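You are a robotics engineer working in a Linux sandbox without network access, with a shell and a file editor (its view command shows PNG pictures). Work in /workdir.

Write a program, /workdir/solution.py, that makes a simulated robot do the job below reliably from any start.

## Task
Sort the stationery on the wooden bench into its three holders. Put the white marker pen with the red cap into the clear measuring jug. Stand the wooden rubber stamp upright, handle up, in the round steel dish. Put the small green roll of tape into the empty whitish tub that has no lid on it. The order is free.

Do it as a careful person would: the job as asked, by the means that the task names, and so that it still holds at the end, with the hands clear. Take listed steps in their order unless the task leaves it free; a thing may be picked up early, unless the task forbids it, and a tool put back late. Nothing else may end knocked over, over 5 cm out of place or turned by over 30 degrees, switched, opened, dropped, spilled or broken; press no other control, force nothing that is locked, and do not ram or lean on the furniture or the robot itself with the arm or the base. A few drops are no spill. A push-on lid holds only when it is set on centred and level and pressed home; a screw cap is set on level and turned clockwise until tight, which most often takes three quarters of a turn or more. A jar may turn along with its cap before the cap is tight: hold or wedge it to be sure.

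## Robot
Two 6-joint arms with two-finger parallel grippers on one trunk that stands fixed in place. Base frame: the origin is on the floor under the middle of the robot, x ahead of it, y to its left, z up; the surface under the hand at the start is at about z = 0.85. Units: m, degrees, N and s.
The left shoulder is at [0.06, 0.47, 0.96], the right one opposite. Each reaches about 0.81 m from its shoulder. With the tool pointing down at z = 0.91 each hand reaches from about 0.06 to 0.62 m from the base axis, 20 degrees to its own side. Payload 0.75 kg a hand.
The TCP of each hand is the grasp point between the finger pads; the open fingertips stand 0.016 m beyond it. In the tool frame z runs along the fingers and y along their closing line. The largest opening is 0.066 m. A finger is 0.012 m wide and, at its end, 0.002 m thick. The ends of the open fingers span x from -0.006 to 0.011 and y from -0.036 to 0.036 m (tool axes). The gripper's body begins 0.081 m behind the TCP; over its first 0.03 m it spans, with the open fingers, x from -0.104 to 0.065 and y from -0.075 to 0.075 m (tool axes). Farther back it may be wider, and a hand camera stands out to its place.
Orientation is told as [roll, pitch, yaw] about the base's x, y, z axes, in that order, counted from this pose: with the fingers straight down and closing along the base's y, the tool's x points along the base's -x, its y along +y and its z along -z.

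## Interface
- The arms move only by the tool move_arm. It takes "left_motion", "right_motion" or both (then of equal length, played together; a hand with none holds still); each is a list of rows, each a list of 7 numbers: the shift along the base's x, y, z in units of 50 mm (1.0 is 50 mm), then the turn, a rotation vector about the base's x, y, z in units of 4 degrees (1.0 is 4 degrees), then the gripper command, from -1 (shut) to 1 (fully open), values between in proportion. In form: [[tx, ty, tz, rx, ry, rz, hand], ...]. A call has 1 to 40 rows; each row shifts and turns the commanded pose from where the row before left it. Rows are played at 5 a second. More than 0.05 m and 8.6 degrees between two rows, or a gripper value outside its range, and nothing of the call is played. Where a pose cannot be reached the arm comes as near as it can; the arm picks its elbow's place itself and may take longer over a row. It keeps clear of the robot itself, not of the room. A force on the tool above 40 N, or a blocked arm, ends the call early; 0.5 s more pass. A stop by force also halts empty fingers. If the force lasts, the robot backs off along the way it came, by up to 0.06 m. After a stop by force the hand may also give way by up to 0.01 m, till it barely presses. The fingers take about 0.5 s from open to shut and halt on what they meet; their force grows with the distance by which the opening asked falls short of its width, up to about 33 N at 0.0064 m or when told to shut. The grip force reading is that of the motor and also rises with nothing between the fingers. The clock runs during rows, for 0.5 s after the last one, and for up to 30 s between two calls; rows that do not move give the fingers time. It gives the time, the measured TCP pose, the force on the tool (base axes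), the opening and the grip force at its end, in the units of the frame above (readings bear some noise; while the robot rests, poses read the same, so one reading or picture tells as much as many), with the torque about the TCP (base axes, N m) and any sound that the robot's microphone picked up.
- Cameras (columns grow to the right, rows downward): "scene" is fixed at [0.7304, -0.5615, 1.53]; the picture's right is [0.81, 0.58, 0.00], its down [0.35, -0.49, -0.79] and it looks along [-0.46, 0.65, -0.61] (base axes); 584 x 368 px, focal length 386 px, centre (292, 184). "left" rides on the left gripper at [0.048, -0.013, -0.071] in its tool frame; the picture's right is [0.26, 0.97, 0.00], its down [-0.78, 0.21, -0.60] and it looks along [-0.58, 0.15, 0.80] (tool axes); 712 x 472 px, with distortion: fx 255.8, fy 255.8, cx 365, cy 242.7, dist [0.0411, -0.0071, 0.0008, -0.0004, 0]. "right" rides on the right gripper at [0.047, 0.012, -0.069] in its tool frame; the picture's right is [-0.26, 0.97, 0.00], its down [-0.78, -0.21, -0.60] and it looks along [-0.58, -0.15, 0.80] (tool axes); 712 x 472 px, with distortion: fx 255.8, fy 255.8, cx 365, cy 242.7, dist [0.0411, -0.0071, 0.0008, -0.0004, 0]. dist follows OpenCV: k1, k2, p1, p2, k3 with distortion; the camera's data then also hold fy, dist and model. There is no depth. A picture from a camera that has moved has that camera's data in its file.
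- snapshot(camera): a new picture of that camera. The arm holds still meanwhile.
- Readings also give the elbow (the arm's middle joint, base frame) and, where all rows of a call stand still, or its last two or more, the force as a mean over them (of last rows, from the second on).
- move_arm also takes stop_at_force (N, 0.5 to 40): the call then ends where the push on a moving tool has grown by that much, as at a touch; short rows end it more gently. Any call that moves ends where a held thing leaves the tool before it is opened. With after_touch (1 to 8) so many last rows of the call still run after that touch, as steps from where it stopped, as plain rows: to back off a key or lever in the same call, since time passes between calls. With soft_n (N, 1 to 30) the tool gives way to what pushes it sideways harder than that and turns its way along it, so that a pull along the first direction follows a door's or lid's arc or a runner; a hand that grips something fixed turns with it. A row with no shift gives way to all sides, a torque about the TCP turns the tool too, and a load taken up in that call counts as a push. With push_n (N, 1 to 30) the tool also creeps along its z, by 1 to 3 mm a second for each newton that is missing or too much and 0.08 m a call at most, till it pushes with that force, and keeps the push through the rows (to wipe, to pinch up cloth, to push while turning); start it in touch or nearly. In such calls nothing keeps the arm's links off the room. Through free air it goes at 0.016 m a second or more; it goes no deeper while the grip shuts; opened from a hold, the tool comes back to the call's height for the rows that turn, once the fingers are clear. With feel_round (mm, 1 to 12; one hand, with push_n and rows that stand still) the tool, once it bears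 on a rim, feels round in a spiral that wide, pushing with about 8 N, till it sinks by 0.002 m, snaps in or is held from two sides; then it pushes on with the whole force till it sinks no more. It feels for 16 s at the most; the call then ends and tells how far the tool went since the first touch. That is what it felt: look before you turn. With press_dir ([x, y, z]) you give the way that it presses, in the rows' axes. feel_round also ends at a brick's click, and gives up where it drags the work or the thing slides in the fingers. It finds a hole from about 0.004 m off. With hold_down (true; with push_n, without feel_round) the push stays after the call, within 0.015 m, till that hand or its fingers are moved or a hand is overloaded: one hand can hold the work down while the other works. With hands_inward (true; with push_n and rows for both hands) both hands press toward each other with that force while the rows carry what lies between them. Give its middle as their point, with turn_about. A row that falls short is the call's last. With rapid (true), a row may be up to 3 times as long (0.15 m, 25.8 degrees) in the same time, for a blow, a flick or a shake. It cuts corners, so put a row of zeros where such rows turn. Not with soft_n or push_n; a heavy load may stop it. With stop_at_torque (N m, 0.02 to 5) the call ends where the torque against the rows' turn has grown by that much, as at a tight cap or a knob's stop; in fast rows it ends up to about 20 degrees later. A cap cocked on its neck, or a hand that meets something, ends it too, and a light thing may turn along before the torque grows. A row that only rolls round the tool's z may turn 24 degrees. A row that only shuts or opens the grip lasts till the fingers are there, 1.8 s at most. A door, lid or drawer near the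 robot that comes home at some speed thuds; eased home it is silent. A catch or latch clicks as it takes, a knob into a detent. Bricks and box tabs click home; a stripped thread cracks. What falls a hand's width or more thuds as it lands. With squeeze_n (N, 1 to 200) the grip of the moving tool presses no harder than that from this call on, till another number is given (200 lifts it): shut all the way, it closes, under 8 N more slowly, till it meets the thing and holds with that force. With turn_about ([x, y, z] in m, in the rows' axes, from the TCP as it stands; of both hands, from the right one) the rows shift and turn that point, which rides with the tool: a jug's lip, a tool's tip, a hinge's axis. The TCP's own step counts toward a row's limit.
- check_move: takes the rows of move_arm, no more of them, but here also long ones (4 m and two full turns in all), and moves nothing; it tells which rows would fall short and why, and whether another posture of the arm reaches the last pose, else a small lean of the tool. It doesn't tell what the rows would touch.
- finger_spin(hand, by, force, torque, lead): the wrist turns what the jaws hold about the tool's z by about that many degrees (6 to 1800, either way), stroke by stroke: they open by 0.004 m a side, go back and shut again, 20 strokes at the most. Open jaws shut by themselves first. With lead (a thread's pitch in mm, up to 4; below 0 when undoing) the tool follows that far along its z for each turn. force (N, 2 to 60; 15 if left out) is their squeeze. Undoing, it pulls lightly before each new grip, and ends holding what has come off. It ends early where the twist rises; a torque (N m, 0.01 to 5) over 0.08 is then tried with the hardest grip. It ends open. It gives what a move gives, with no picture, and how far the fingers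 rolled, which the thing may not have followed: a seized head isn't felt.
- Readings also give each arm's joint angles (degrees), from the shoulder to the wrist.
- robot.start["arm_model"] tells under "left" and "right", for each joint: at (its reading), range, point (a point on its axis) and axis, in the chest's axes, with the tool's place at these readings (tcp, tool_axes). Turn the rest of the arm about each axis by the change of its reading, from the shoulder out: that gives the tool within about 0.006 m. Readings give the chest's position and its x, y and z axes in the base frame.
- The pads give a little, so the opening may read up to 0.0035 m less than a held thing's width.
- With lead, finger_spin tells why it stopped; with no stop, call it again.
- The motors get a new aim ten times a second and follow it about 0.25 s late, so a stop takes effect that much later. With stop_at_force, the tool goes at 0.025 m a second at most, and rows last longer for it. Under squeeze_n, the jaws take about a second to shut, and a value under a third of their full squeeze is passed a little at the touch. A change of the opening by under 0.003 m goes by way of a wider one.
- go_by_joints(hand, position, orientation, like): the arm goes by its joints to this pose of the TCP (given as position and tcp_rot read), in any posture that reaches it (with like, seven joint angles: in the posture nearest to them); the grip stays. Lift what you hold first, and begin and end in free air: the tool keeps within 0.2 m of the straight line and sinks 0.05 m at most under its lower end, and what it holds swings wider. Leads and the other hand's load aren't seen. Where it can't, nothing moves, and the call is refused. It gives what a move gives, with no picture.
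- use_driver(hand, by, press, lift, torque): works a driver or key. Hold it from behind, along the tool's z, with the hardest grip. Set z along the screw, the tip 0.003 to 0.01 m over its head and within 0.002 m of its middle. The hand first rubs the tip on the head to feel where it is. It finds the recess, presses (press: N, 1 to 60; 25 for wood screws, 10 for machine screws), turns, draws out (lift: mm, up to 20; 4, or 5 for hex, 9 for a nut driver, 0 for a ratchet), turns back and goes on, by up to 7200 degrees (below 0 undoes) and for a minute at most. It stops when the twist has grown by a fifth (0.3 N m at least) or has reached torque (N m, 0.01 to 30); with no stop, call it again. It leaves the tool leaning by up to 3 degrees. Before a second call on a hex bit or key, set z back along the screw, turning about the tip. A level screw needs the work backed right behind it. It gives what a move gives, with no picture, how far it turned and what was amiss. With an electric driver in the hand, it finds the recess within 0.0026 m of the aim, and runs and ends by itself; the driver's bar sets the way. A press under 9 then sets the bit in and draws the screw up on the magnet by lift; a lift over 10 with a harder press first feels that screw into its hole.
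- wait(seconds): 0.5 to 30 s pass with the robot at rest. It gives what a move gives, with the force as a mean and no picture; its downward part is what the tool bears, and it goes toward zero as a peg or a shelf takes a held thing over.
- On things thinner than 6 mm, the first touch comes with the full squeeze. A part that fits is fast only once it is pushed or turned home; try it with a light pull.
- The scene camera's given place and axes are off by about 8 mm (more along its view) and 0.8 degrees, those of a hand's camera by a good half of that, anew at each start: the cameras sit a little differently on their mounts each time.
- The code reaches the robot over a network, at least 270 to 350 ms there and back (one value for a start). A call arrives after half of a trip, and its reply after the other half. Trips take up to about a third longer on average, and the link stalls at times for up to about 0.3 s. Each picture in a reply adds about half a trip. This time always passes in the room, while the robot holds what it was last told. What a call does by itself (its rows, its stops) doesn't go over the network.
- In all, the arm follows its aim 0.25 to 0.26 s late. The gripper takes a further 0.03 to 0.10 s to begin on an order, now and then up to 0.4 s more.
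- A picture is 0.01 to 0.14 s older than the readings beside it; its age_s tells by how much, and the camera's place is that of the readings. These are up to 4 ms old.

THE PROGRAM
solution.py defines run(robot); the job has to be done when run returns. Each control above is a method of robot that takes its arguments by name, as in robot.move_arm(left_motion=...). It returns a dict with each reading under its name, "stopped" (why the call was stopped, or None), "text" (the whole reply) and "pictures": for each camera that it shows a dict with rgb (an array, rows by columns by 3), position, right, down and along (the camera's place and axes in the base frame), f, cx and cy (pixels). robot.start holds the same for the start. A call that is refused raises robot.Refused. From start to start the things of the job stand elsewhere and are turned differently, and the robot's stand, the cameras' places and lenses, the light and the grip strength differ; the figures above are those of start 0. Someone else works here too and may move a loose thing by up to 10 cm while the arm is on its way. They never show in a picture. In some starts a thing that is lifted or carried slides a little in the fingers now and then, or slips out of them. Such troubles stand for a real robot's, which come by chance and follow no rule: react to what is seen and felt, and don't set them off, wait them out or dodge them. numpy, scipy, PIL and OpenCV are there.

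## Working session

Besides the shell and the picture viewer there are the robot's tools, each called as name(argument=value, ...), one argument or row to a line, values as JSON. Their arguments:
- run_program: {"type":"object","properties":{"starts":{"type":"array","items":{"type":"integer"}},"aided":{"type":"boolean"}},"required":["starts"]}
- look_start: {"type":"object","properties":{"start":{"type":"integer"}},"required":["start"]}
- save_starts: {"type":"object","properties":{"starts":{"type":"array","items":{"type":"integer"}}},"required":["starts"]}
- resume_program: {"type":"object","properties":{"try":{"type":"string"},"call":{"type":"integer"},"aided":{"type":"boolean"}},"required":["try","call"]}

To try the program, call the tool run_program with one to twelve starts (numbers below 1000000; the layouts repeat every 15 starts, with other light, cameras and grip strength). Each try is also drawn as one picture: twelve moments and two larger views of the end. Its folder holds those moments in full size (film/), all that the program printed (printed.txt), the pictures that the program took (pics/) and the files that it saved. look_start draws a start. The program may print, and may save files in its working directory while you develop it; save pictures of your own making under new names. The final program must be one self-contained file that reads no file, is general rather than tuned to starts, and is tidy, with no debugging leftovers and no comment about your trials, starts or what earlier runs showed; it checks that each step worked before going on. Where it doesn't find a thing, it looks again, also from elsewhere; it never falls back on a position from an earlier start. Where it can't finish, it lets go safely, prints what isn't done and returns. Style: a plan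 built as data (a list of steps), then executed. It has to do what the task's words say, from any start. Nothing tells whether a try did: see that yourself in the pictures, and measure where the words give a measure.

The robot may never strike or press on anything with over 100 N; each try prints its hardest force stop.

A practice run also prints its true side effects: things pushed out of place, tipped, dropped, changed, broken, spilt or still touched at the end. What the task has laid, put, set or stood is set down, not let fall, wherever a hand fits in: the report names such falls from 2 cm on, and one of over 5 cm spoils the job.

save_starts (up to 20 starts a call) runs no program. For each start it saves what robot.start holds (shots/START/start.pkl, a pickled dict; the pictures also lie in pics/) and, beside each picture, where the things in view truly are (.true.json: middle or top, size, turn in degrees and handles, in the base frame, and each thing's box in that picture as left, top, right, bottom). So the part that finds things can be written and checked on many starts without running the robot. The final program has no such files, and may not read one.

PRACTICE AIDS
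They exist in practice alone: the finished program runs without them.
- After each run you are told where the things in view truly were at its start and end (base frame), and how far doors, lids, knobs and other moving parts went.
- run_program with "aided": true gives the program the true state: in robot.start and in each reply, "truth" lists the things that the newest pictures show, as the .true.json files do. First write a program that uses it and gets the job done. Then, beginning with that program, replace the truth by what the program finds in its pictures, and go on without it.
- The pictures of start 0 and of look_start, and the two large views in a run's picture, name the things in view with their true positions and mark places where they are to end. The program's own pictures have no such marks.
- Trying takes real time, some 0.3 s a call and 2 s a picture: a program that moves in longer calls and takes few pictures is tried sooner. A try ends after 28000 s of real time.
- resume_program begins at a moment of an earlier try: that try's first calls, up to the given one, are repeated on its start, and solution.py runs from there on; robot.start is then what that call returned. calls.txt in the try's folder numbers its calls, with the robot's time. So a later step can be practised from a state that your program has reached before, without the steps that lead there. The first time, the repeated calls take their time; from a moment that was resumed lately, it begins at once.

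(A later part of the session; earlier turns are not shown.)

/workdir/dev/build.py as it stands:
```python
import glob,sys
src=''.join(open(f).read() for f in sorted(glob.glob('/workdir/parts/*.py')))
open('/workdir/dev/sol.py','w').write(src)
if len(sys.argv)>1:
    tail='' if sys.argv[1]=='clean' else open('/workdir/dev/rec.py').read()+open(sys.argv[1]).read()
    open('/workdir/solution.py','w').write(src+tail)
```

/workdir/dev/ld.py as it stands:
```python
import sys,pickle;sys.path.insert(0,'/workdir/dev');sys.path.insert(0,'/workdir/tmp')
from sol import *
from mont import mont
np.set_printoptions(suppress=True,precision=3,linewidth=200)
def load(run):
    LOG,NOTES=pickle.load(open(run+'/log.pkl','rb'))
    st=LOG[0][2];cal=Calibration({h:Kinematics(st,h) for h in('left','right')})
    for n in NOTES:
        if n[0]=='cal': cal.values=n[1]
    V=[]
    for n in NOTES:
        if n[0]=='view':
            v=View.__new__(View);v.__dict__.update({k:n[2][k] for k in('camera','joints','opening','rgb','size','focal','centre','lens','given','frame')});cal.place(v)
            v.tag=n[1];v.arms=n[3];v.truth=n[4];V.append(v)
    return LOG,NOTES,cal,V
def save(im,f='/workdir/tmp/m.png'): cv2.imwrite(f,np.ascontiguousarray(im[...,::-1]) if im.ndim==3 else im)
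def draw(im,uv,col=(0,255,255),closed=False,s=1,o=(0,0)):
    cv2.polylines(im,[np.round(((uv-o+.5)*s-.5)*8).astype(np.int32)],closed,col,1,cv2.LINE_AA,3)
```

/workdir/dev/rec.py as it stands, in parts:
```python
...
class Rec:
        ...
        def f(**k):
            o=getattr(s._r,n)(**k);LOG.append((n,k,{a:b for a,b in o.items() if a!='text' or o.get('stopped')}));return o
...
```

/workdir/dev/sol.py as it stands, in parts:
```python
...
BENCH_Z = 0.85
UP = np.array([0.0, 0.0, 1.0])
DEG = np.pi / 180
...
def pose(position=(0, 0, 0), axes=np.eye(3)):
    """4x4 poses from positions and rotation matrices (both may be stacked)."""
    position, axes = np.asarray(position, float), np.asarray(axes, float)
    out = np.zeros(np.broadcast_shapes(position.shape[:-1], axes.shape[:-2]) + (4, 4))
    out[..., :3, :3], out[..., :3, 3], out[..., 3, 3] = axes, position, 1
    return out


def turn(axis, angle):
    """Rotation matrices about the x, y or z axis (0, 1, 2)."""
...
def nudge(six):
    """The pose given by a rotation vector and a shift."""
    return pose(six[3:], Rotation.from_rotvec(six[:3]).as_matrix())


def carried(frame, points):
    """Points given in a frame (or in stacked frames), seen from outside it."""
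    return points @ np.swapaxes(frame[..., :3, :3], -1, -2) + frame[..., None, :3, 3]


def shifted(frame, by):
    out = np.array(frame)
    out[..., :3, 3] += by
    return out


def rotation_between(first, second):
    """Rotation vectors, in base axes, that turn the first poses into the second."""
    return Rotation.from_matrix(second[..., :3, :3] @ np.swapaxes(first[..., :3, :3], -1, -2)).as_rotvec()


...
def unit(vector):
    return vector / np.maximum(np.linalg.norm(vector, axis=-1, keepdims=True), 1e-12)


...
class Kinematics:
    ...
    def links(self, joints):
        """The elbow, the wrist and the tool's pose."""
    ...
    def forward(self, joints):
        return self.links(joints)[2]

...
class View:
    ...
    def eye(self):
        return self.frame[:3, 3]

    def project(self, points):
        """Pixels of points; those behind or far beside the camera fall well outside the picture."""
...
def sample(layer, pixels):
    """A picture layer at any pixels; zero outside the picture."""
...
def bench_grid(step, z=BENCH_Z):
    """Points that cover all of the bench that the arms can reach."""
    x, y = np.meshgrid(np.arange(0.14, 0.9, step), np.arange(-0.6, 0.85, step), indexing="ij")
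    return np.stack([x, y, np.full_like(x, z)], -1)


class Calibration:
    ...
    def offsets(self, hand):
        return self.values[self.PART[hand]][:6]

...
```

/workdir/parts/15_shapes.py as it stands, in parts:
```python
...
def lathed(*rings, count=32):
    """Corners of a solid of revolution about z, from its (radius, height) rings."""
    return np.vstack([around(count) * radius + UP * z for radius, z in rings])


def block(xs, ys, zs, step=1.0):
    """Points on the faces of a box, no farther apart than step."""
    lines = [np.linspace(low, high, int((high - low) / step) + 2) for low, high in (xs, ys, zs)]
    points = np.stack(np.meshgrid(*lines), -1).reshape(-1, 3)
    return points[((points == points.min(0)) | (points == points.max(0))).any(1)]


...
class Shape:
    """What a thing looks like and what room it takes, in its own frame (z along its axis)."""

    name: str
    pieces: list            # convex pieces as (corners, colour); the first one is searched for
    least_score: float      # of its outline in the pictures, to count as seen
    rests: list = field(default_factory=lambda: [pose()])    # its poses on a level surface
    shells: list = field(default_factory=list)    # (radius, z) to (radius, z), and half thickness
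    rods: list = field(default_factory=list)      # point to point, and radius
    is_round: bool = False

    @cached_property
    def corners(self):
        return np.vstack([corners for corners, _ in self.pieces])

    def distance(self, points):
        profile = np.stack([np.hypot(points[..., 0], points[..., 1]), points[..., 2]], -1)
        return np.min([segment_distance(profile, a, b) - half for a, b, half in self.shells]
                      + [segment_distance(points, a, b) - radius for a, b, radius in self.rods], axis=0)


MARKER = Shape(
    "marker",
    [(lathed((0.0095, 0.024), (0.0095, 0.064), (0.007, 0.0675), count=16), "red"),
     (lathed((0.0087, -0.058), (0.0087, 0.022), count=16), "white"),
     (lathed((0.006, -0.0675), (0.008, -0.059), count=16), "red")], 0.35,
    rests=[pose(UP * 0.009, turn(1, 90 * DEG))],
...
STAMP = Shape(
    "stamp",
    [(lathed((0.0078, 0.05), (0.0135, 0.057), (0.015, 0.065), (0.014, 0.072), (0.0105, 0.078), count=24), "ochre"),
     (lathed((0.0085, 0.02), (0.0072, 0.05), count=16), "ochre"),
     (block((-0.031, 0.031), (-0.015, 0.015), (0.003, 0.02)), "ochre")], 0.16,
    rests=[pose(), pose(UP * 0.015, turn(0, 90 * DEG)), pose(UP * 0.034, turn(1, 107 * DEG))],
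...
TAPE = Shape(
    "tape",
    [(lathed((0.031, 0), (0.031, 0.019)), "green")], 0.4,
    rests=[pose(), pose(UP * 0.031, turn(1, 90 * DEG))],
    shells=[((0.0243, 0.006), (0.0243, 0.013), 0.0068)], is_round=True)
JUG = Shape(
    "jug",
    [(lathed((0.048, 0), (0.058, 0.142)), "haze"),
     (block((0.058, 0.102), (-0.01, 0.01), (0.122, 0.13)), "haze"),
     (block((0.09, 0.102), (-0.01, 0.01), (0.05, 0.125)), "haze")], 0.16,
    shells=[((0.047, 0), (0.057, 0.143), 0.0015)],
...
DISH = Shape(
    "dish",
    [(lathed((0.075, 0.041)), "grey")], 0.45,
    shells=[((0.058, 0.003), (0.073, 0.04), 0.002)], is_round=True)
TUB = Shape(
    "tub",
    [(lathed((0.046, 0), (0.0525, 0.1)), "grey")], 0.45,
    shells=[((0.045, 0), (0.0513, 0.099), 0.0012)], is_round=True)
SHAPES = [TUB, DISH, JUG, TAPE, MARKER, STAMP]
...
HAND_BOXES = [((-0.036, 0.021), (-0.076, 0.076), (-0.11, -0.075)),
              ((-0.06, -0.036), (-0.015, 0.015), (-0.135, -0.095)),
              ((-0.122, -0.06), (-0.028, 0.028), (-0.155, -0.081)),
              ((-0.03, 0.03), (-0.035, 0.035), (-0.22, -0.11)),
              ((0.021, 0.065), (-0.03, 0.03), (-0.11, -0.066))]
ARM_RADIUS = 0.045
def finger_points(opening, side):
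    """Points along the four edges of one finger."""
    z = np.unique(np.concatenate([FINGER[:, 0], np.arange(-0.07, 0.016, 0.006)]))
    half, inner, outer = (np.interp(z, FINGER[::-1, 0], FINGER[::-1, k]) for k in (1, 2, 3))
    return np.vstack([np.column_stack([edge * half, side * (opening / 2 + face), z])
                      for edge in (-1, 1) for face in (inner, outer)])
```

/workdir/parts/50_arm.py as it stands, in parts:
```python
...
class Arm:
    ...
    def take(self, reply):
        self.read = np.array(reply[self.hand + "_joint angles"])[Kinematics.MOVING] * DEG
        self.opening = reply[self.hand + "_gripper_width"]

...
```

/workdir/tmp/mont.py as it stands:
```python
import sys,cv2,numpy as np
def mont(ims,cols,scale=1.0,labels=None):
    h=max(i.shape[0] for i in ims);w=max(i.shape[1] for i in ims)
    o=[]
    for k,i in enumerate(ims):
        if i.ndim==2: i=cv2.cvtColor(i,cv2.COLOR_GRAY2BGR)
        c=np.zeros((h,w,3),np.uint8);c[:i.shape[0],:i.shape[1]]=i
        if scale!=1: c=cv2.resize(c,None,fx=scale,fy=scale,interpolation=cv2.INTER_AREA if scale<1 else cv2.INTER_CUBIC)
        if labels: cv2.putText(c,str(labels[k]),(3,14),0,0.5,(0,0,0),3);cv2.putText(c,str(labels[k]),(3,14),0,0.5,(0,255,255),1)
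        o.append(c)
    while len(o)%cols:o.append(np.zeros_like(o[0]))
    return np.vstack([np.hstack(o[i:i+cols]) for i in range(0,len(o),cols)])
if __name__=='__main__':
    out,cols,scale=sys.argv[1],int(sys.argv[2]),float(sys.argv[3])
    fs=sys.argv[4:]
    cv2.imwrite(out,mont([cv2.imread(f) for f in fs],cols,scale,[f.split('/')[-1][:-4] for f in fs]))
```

View /workdir/tmp/m.png

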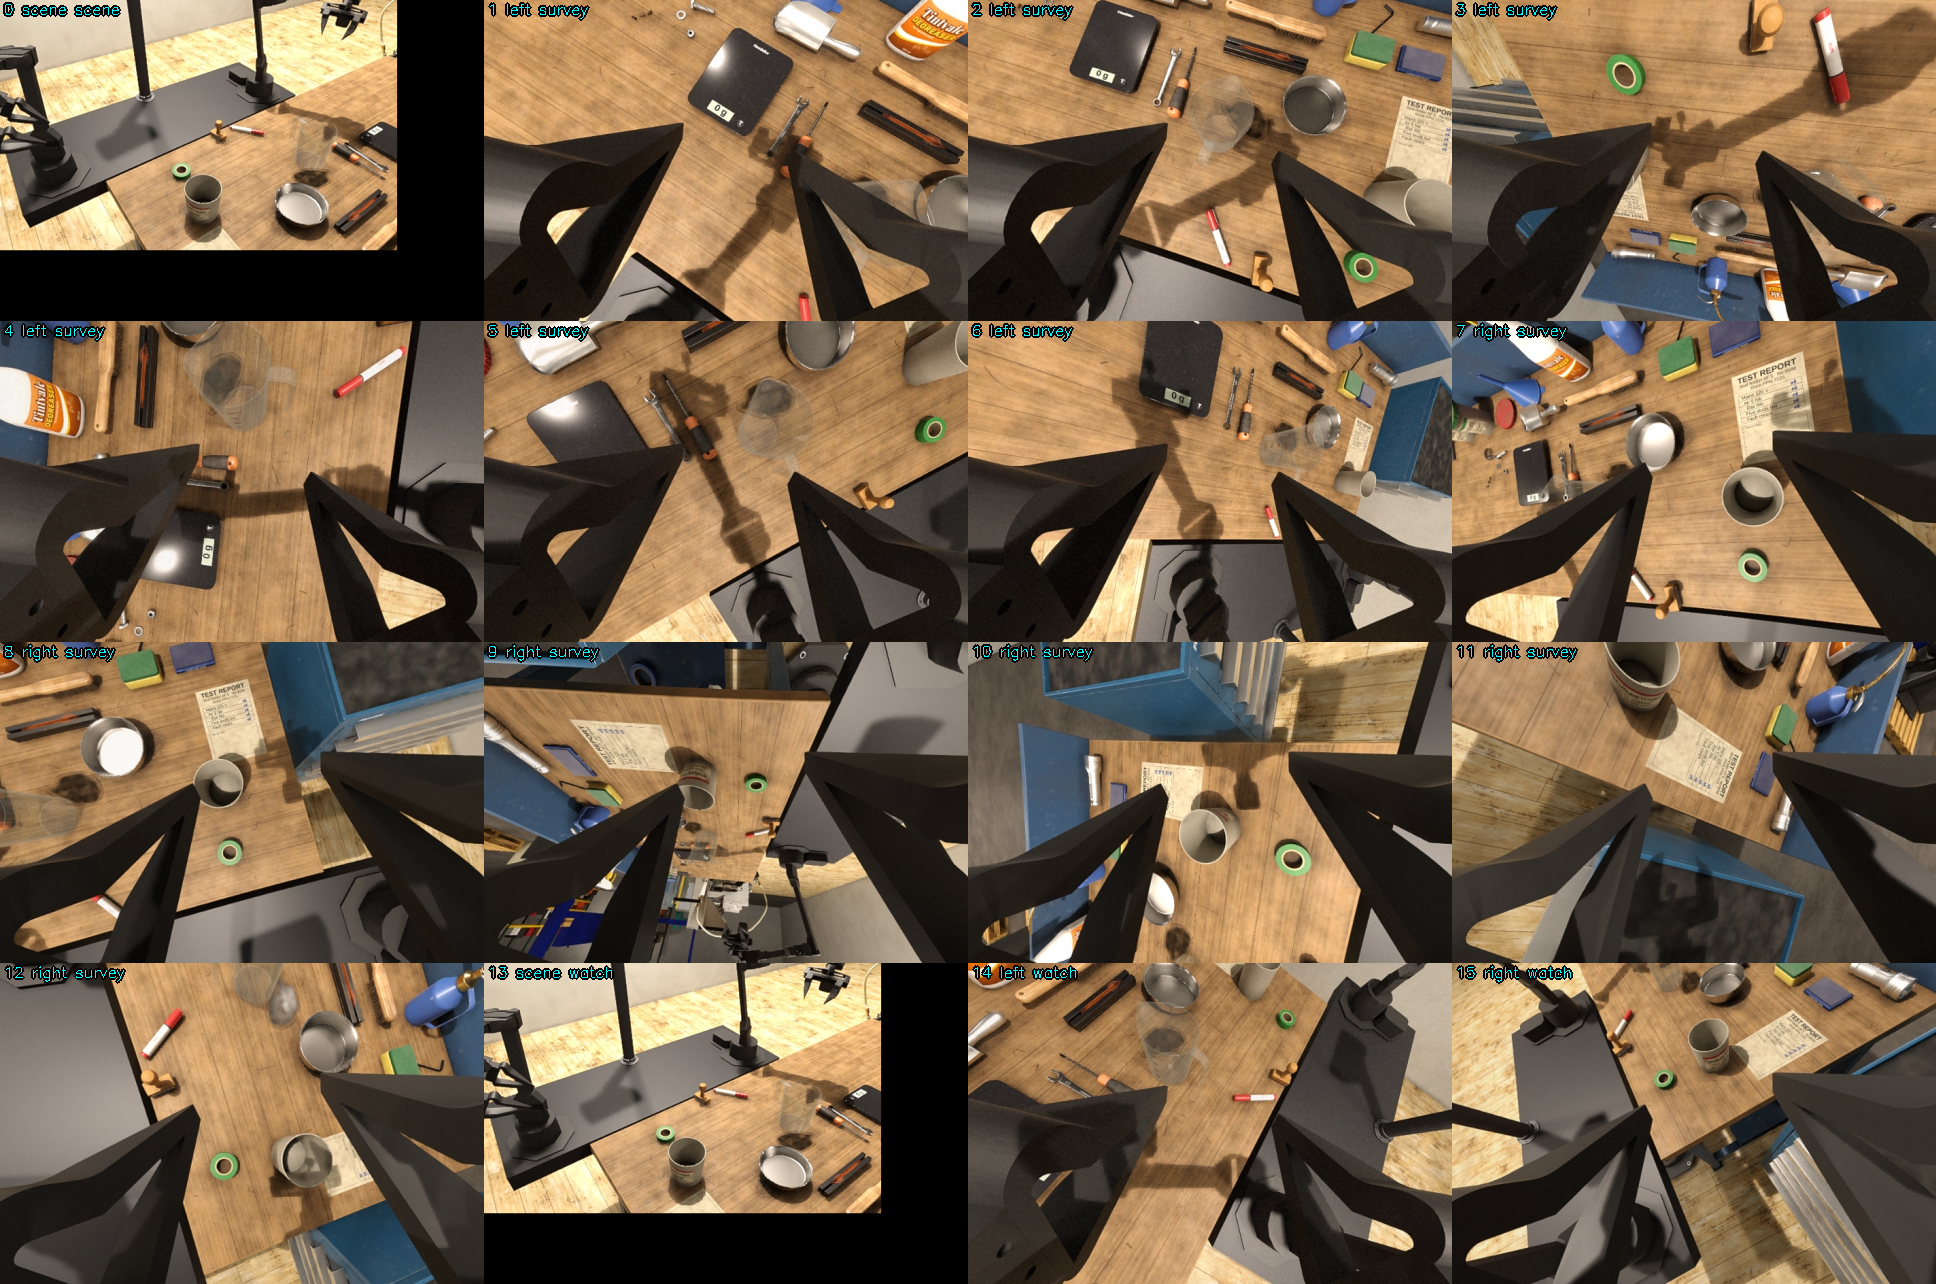

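```bash
cd /workdir && cat > parts/30_find.py <<'EOF'


# ---------------------------------------------------------------- finding things

def ramp(values, low, high):
    return np.clip((values - low) / (high - low), 0, 1).astype(np.float32)


def tints(rgb):
    """Warmth, greenness and lightness of each pixel, on a logarithmic scale."""
    red, green, blue = np.moveaxis(np.log(cv2.GaussianBlur(rgb.astype(np.float32), (0, 0), 0.7) + 6), -1, 0)
    return np.dstack([red - blue, green - 0.55 * red - 0.45 * blue, (red + green + blue) / 3])


def wood_tint(views):
    """The usual tints of the bench in these pictures of one camera."""
    spots = bench_grid(0.01)[8:55, 25:-25].reshape(-1, 3)
    seen = np.vstack([sample(tints(view.rgb), view.project(spots)) for view in views])
    return np.median(seen[(seen[:, 0] > 0.25) & (seen[:, 2] > 4.3)], axis=0)


def cover(mask, view, corners):
    """Mark the pixels of a convex solid."""
    if ((corners - view.eye) @ view.frame[:3, 2]).max() > 0:
        cv2.fillConvexPoly(mask, cv2.convexHull(np.round(view.project(corners)).astype(np.int32)), 1)


class Sight:
    """A calibrated picture as layers of the colours that matter, each beside the mask of what is not hidden."""

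    def __init__(self, view, wood, robot_parts):
        self.view = view
        hidden = np.zeros(view.rgb.shape[:2], np.uint8)
        for corners in robot_parts:
            cover(hidden, view, corners)
        margin = 5 if view.camera == "scene" else 11
        self.free = 1 - cv2.dilate(hidden, np.ones((margin, margin))).astype(np.float32)
        self.tints = tints(view.rgb) - wood
        self.layers = {}

    def layer(self, colour):
        if colour not in self.layers:
            warmth, greenness, lightness = np.moveaxis(self.tints, -1, 0)
            red, grey = ramp(-greenness, 0.15, 0.4), ramp(-warmth, 0.1, 0.35)
            values = {"red": lambda: red,
                      "green": lambda: ramp(greenness, 0.12, 0.37),
                      "grey": lambda: grey,
                      "white": lambda: grey * ramp(lightness, -0.7, -0.2),
                      "haze": lambda: ramp(-warmth, -0.1, 0.3),
                      "ochre": lambda: ramp(warmth, 0, 0.4) * (1 - red)}[colour]()
            self.layers[colour] = np.dstack([values * self.free, self.free])
        return self.layers[colour]

    def look_up(self, colour, points):
        return sample(self.layer(colour), self.view.project(points))


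def search(cost, middle, spread, rounds, count=160):
    """Cross-entropy search for the values of least cost; returns them and that cost."""
    random = np.random.default_rng(0)
    best, spread = np.array(middle, float), np.diag(spread)
    for _ in range(rounds):
        tries = np.vstack([best, middle + random.normal(size=(count, len(best))) @ spread])
        costs = cost(tries)
        elite = tries[np.argsort(costs)[:count // 8]]
        best, middle = elite[0], elite.mean(0)
        spread = np.linalg.cholesky(0.85 * np.cov(elite.T) + 0.15 * spread.T @ spread + 1e-14 * np.eye(len(best))).T
    return best, costs.min()


def outlines(shape, frame, view):
    """For each piece its colour, points on its outline, and their pixels and outward normals."""
    hulls = []
    for corners, colour in shape.pieces:
        points = carried(frame, corners)
        pixels = view.project(points)
        order = cv2.convexHull(pixels.astype(np.float32), returnPoints=False)[:, 0]
        edges = pixels[np.roll(order, -1)] - pixels[order]
        hulls.append((colour, points[order], pixels[order], edges, unit(edges[:, ::-1] * [1, -1])))
    for colour, points, pixels, edges, normals in hulls:
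        lengths = np.linalg.norm(edges, axis=1)
        depth = np.linalg.norm(points.mean(0) - view.eye)
        count = int(np.clip(lengths.sum() * depth / view.focal / shape.spacing, 8, 100))
        marks = np.interp((np.arange(count) + 0.5) / count * lengths.sum(),
                          np.concatenate([[0], np.cumsum(lengths)]), np.arange(len(lengths) + 1))
        edge, part = marks.astype(int), (marks % 1)[:, None]
        spots = points[edge] * (1 - part) + points[(edge + 1) % len(points)] * part
        beside = pixels[edge] + edges[edge] * part + 1.5 * normals[edge]
        bare = np.ones(count, bool)
        for other_colour, _, others, _, other_normals in hulls:
            if others is not pixels and other_colour == colour:
                bare &= ((beside[:, None] - others) * other_normals).sum(-1).max(1) > 0
        if bare.any():
            yield colour, spots[bare], normals[edge][bare]


class Contrasts:
    """How well each bit of a shape's outline parts its colour from the rest, also when shifted a little."""

    HALF = 8

    def __init__(self, shape, frame, sights, reach):
        self.pivot = carried(frame, shape.corners).mean(0)
        steps = np.arange(-3 * self.HALF, 3 * self.HALF) + 0.5
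        profiles, slopes, weights = [np.zeros((0, 4 * self.HALF + 1))], [np.zeros((0, 6))], [np.zeros(0)]
        self.seen = 0.0
        for sight in sights:
            view = sight.view
            if (abs(view.project(self.pivot) - view.size / 2) > 0.7 * view.size).any():
                continue
            free = []
            for colour, points, normals in outlines(shape, frame, view):
                pixels = view.project(points + np.vstack([np.zeros(3), np.eye(3) * 1e-5])[:, None])
                pull = ((pixels[1:] - pixels[0]) * normals).sum(-1).T / 1e-5
                scale = np.linalg.norm(pull, axis=1)
                step = np.maximum(scale * reach, 2) / self.HALF
                strip = sample(sight.layer(colour), pixels[0][:, None] + (normals * step[:, None])[:, None] * steps[:, None])
                sums = np.pad(np.cumsum(strip, axis=1), ((0, 0), (1, 0), (0, 0)))
                means = (sums[:, self.HALF:] - sums[:, :-self.HALF]) / self.HALF
                inner, outer = means[:, :-self.HALF], means[:, self.HALF:]
                weight = np.sqrt(scale)
                profiles.append((inner[..., 0] * outer[..., 1] - outer[..., 0] * inner[..., 1]) * weight[:, None])
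                slopes.append(np.hstack([np.cross(points - self.pivot, pull), pull]) / step[:, None])
                free.append(inner[:, 2 * self.HALF, 1] * outer[:, 2 * self.HALF, 1])
                weights.append(weight * free[-1])
            self.seen += np.concatenate(free).mean()
        self.profiles, self.slopes = np.vstack(profiles), np.vstack(slopes)
        self.weight = np.concatenate(weights).sum() + 1e-9

    def scores(self, twists):
        at = np.clip(twists @ self.slopes.T + 2 * self.HALF, 0, 4 * self.HALF - 1e-6)
        index = at.astype(int) + np.arange(len(self.slopes)) * self.profiles.shape[1]
        low, high = self.profiles.take(index), self.profiles.take(index + 1)
        return (low + (high - low) * (at % 1)).sum(1) / self.weight

    def moved(self, frame, twist):
        return pose(self.pivot) @ nudge(twist) @ pose(-self.pivot) @ frame


@dataclass
class Sighting:
    frame: np.ndarray
    score: float    # mean contrast along the outline
    seen: float     # in how many pictures' worth the outline is in view


def fit(shape, frame, sights, freedom, reaches=(0.012, 0.008, 0.004, 0.002)):
    """Move a shape along the given twists (turn and shift, one a row) until its outline fits."""
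    for reach in reaches:
        contrasts = Contrasts(shape, frame, sights, reach)
        steps, _ = search(lambda tries: 0.001 * (tries**2).sum(1) - contrasts.scores(tries @ freedom * reach),
                          np.zeros(len(freedom)), np.full(len(freedom), 0.8), rounds=len(freedom) + 1, count=96)
        frame = contrasts.moved(frame, steps @ freedom * reach)
    contrasts = Contrasts(shape, frame, sights, 0.004)
    return Sighting(frame, contrasts.scores(np.zeros((1, 6)))[0], contrasts.seen)


def on_the_level(shape):
    """The twists that are open to a thing that rests on a level surface."""
    return np.eye(6)[[3, 4, 2]] * [[1], [1], [0.01 if shape.is_round else 20]]


def likely_spots(shape, rest, sights, grid, count):
    """Points of the grid where the colour of the shape's first piece stands out in all pictures."""
    corners, colour = shape.pieces[0]
    corners = carried(rest, corners)
    middle = (corners.max(0) + corners.min(0)) / 2
    sizes = np.ptp(corners[:, :2], axis=0) / 2
    step = grid[1, 0, 0] - grid[0, 0, 0]
    seen = sum(sight.look_up(colour, grid + UP * middle[2]) for sight in sights)
    inner, outer = sizes.min(), sizes.max() + 0.004 + 0.25 * np.ptp(corners[:, 2])
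    cells = int((outer + 0.016) / step)
    radius = np.hypot(*np.mgrid[-cells:cells + 1, -cells:cells + 1]) * step
    disc, ring = (cv2.filter2D(seen, -1, (inside / inside.sum()).astype(np.float32))
                  for inside in (radius <= inner, (radius >= outer) & (radius <= outer + 0.016)))
    stands_out = (disc[..., 0] / (disc[..., 1] + 0.1) - ring[..., 0] / (ring[..., 1] + 0.1)) * ramp(disc[..., 1], 0, 0.6)
    peaks = stands_out == ndimage.maximum_filter(stands_out, int(0.04 / step))
    return grid[peaks][np.argsort(-stands_out[peaks])[:count]], middle * [1, 1, 0]


def best_turned(shape, rest, spot, sights):
    """The shape at rest, turned about its first piece so that its colours agree best with the pictures."""
    frames = pose(spot, turn(2, np.arange(48) * 7.5 * DEG)) @ rest
    agreement = 0
    for corners, colour in shape.pieces:
        core = np.vstack([corners.mean(0) + part * (corners[::3] - corners.mean(0)) for part in (0.35, 0.75)])
        seen = sum(sight.look_up(colour, carried(frames, core)) for sight in sights).mean(1)
        agreement = agreement + np.ptp(corners, axis=0).max() * (seen[:, 0] + 0.03) / (seen[:, 1] + 0.1)
    return frames[np.argmax(agreement)]


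def find(shape, sights, grid, rests, count):
    """The best fit of a shape that rests anywhere on the grid."""
    rough = []
    for rest in rests:
        spots, middle = likely_spots(shape, rest, sights, grid, count)
        for spot in spots:
            frame = best_turned(shape, shifted(rest, -middle), spot, sights)
            rough.append(fit(shape, frame, sights, on_the_level(shape), (0.012, 0.006)))
    rough.sort(key=lambda found: -found.score * min(found.seen, 1))
    return [fit(shape, found.frame, sights, on_the_level(shape), (0.008, 0.004, 0.002)) for found in rough[:3]]
EOF
python3 - <<'EOF'
import re
p='/workdir/parts/15_shapes.py';s=open(p).read()
s=s.replace('''    def distance(self, points):
        profile''','''    @cached_property
    def spacing(self):
        return np.ptp(self.corners, axis=0).prod() ** (1 / 3) / 20 + 0.003

    def distance(self, points):
        profile''')
s+='''

def robot_parts(kinematics, joints, opening, own_camera):
    """Convex solids that cover an arm; its own camera sees only the fingers."""
    elbow, wrist, tool = kinematics.links(joints)
    parts = [finger_points(opening, side) for side in (-1, 1)]
    if own_camera:
        return [carried(tool, part) for part in parts]
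    ball = lathed((0.7, -0.7), (1, 0), (0.7, 0.7), count=8) * ARM_RADIUS
    return ([carried(tool, part) for part in parts + [block(*box) for box in HAND_BOXES]]
            + [np.vstack([ball + first, ball + second]) for first, second in ((kinematics.shoulder, elbow), (elbow, wrist))])
'''
open(p,'w').write(s)
EOF
python3 dev/build.py
cat >> dev/ld.py <<'EOF'
NAMES={'marker pen':MARKER,'sample jug':JUG,'tested stamp':STAMP,'parts dish':DISH,'insulating tape':TAPE,'returns tub':TUB}
def truths(tr):
    out={}
    for t in tr or []:
        sh=NAMES.get(t['name'])
        if sh is None: continue
        c=np.array(t.get('centre',t.get('top')));yaw=t['yaw']*DEG;c[2]=BENCH_Z
        T=pose(c,turn(2,yaw))
        if sh is JUG: T=T@pose([-.02,0,0])
        out[sh]=T@sh.rests[0]
    return out
def sights(cal,V,allV=None):
    allV=allV or V
    W={c:wood_tint([v for v in allV if v.camera==c and v.tag in('scene','survey')]) for c in cal.PART}
    return [Sight(v,W[v.camera],[p for h,(q,o) in v.arms.items() for p in robot_parts(cal.kinematics[h],q+cal.offsets(h),o,h==v.camera)]) for v in V]
def overlay(s,items,mask=True):
    im=s.view.rgb.copy()
    if mask: im[...,2]=np.where(s.free>0,im[...,2],140)
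    for sh,T in items:
        for c,p,n in outlines(sh,T,s.view):
            for u in s.view.project(p): cv2.circle(im,tuple(np.round(u*8).astype(int)),6,(0,255,255),-1,cv2.LINE_AA,3)
    return im
EOF
cat > tmp/t1.py <<'EOF'
import sys,time;sys.path.insert(0,'/workdir/dev')
from ld import *
for run in sys.argv[1:]:
    LOG,NOTES,cal,V=load(run)
    S=sights(cal,V[:13]);tr=truths(LOG[0][2]['truth']);tr2={}
    for v in V: tr2.update(truths(v.truth))
    print(run);items=[]
    for sh in SHAPES:
        t=time.time();F=sorted(find(sh,S,bench_grid(.004),sh.rests[:1],6),key=lambda f:-f.score);f=F[0];items.append((sh,f.frame))
        T=tr.get(sh,tr2.get(sh))
        e=(f.frame-T)[:2,3]*1000; dy=rotation_between(T,f.frame)[2]/DEG
        oth=[round(g.score,2) for g in F[1:] if np.linalg.norm((g.frame-f.frame)[:2,3])>.01]
        print(f'  {sh.name:7s} err {e[0]:6.1f} {e[1]:6.1f} yaw {0 if sh.is_round else dy:5.0f} score {f.score:.2f} seen {f.seen:.1f} others {[float(o) for o in oth]} t {time.time()-t:.1f}', 'MOVED' if sh in tr2 and np.abs(tr2[sh]-T).max()>.003 else '')
save(mont([overlay(s,items) for s in S[:12]],3,0.9))
EOF
python3 tmp/t1.py runs/006_start7
```

```text
runs/006_start7
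  tub     err  384.7  695.2 yaw     0 score 0.11 seen 1.9 others [0.1, 0.09] t 0.6 
  dish    err   -3.4   -0.7 yaw     0 score 0.68 seen 8.7 others [0.15, 0.11] t 0.4 
  jug     err  -49.0 -432.9 yaw   143 score 0.18 seen 6.8 others [0.08, 0.07] t 0.7 
  tape    err   -3.3   -0.4 yaw     0 score 0.59 seen 8.0 others [0.16, 0.13] t 0.4 
  marker  err   -4.9   -0.1 yaw    -1 score 0.61 seen 6.6 others [0.42, 0.17] t 0.7 
  stamp   err   -4.7   -0.4 yaw    -2 score 0.27 seen 6.7 others [0.14, 0.07] t 0.8 
```

View /workdir/tmp/m.png

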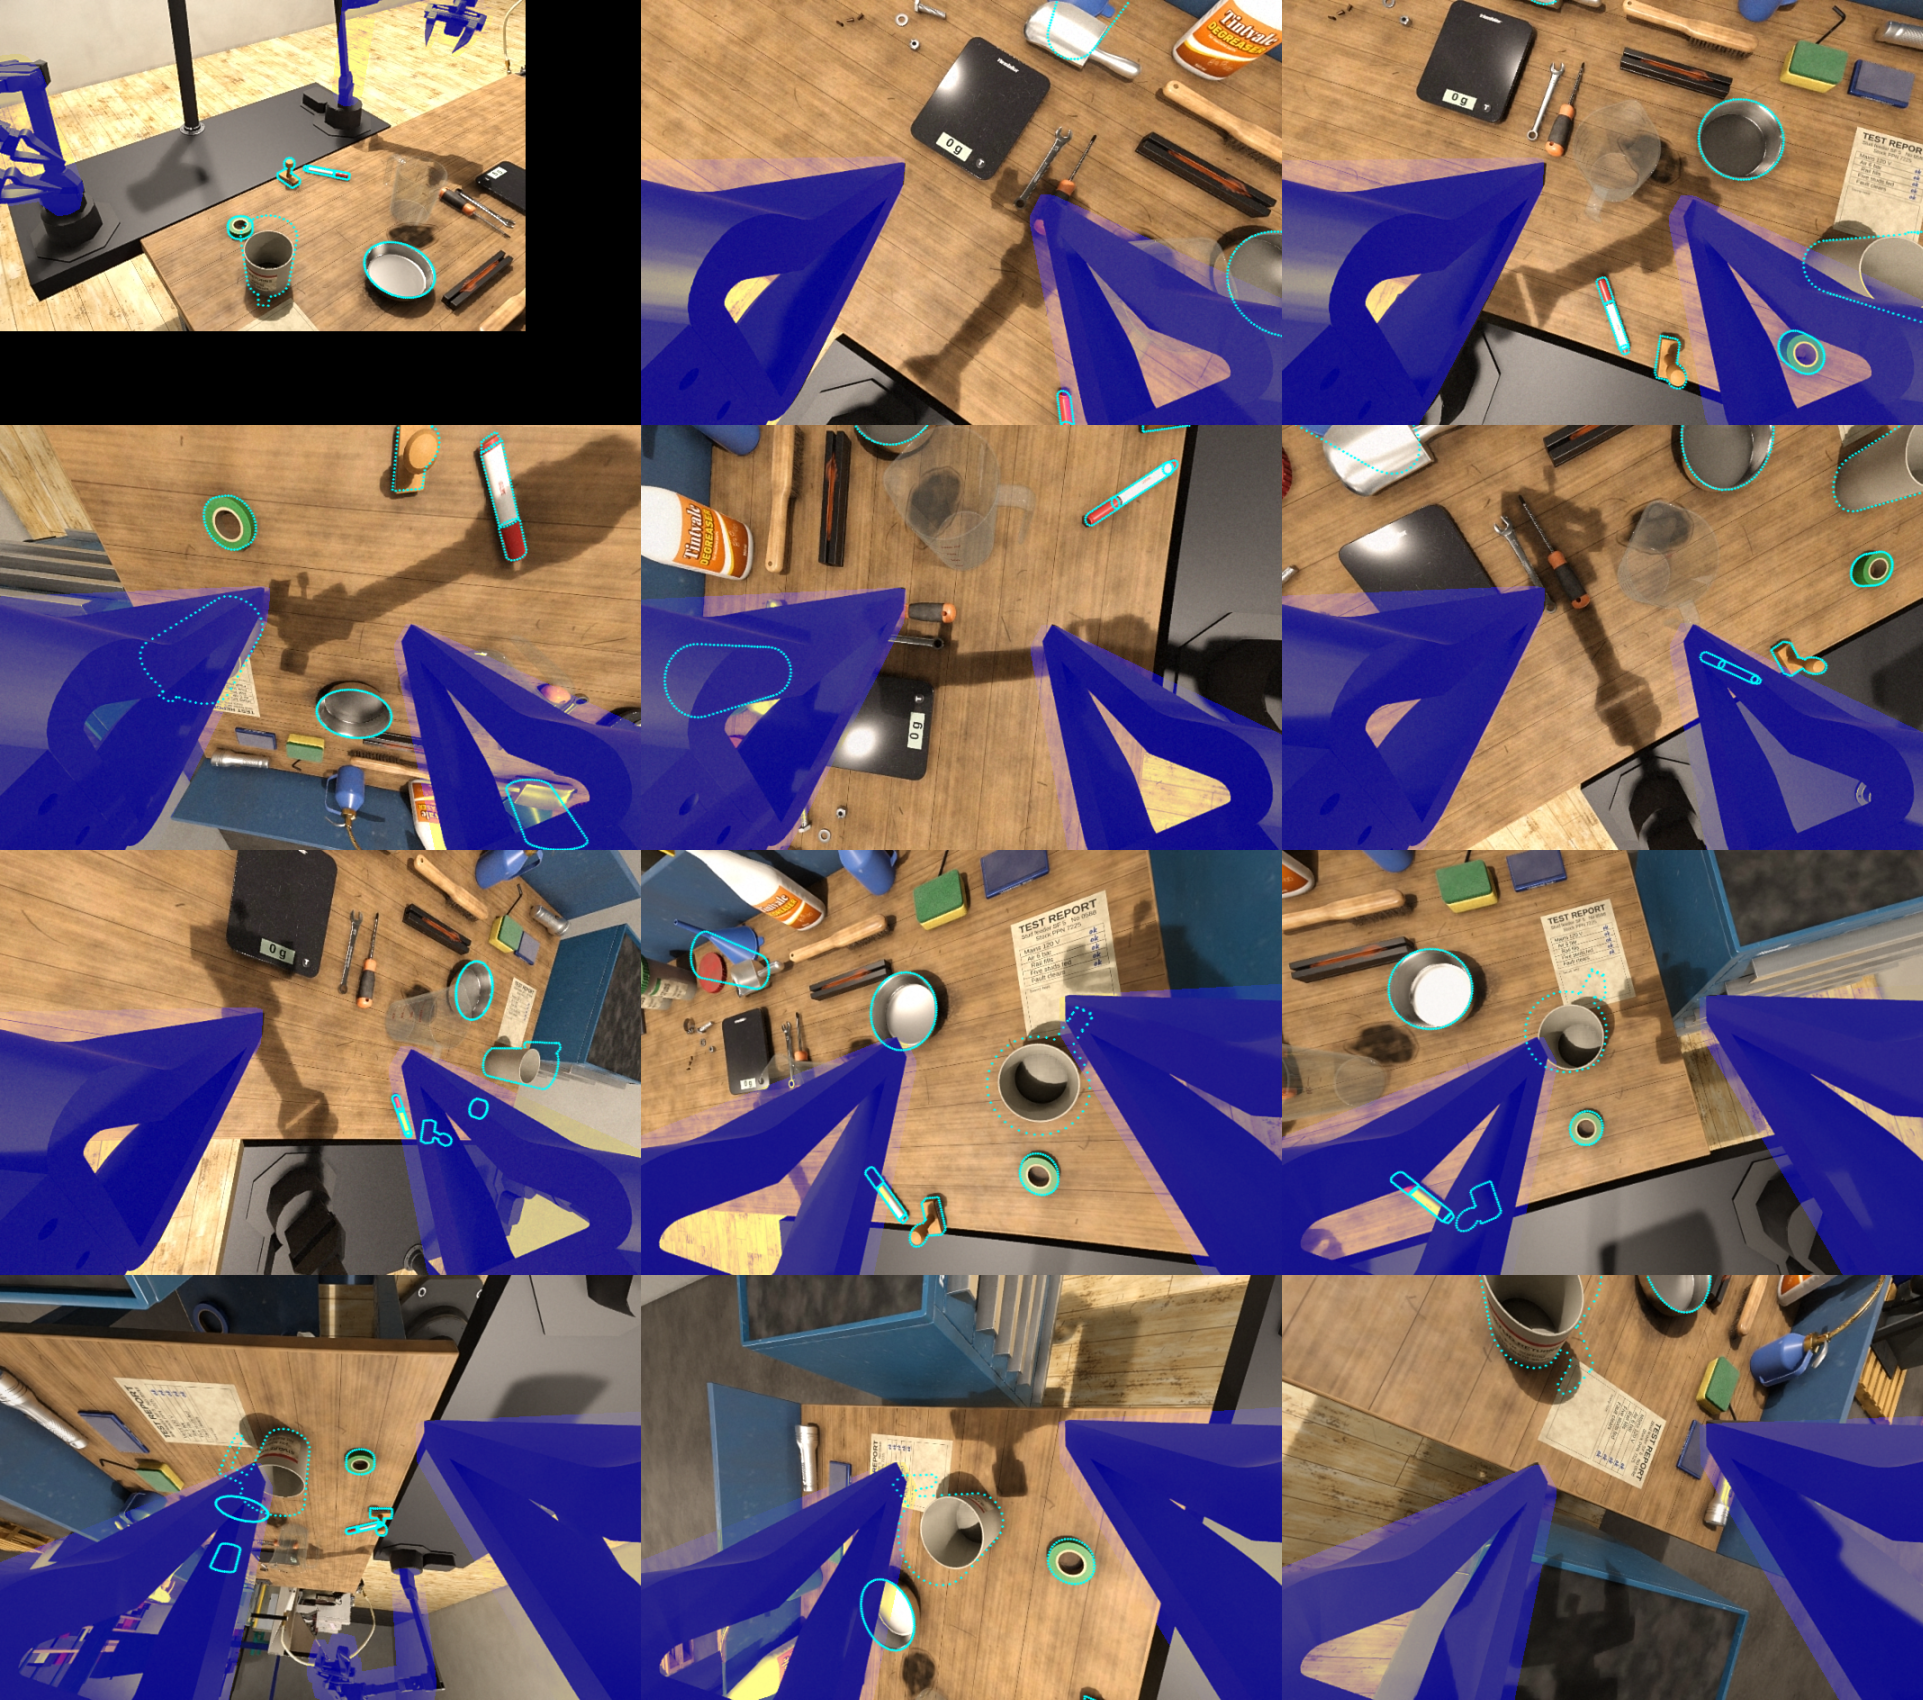

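```bash
cd /workdir && cat > tmp/t2.py <<'EOF'
import sys,time;sys.path.insert(0,'/workdir/dev')
from ld import *
ims=[];lab=[]
for run in ['006_start7','006_start0','006_start1','006_start2']:
    LOG,NOTES,cal,V=load('runs/'+run)
    print(run,np.round(cal.values[:6]/DEG,1),np.round(cal.values[6:9]/DEG,2),np.round(cal.values[9:12]*1000,1),'|',np.round(cal.values[12:18]/DEG,1),np.round(cal.values[18:21]/DEG,2),np.round(cal.values[21:24]*1000,1))
    for v in (V[2],V[8]):
        T=cal.kinematics[v.camera].forward(v.joints+cal.offsets(v.camera))
        o=np.array([230,130]);s=3
        im=cv2.resize(np.clip(255*(v.rgb[130:330,230:530]/255.)**.6,0,255).astype(np.uint8),None,fx=s,fy=s,interpolation=cv2.INTER_CUBIC)
        for side in(-1,1):
            P=finger_points(v.opening,side).reshape(4,-1,3)
            for e in P: draw(im,v.project(carried(T,e)),s=s,o=o)
        ims.append(im);lab.append(run+v.camera)
save(mont(ims,2,.9,lab))
EOF
python3 tmp/t2.py
```

```text
006_start7 [ 1.2  0.2 -0.  -3.2  0.5  3.6] [ 0.04 -0.33 -0.51] [-1.9 -2.  -5. ] | [-0.4 -0.1  0.2  0.9  0.9 -0.2] [ 0.46 -0.68 -0.49] [-2.7  1.4  5.7]
006_start0 [ 0.4 -0.   0.3 -2.   0.5 -1.7] [-0.7  -0.15  0.03] [-1.3  3.6  4.5] | [-0.4 -0.2  0.2  1.7  0.1 -0.7] [ 0.06  0.01 -0.03] [ -0.3  -1.6 -13.1]
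006_start1 [-1.3 -0.2 -0.1  3.8  0.7  2.1] [-0.26  0.33  0.07] [ 0.5  3.4 -0.4] | [-0.5  0.1 -0.3  1.2  1.5 -0.9] [-0.03  0.49  0.32] [-2.1 -1.  -3.2]
006_start2 [-0.3 -0.1 -0.   1.8  1.   2.6] [-0.    0.36 -0.02] [ 4.4  1.9 -3.5] | [-0.4  0.   0.3  0.2  1.  -4.9] [ 0.18  0.52 -0.04] [ 3.6 -1.8 11.6]
```

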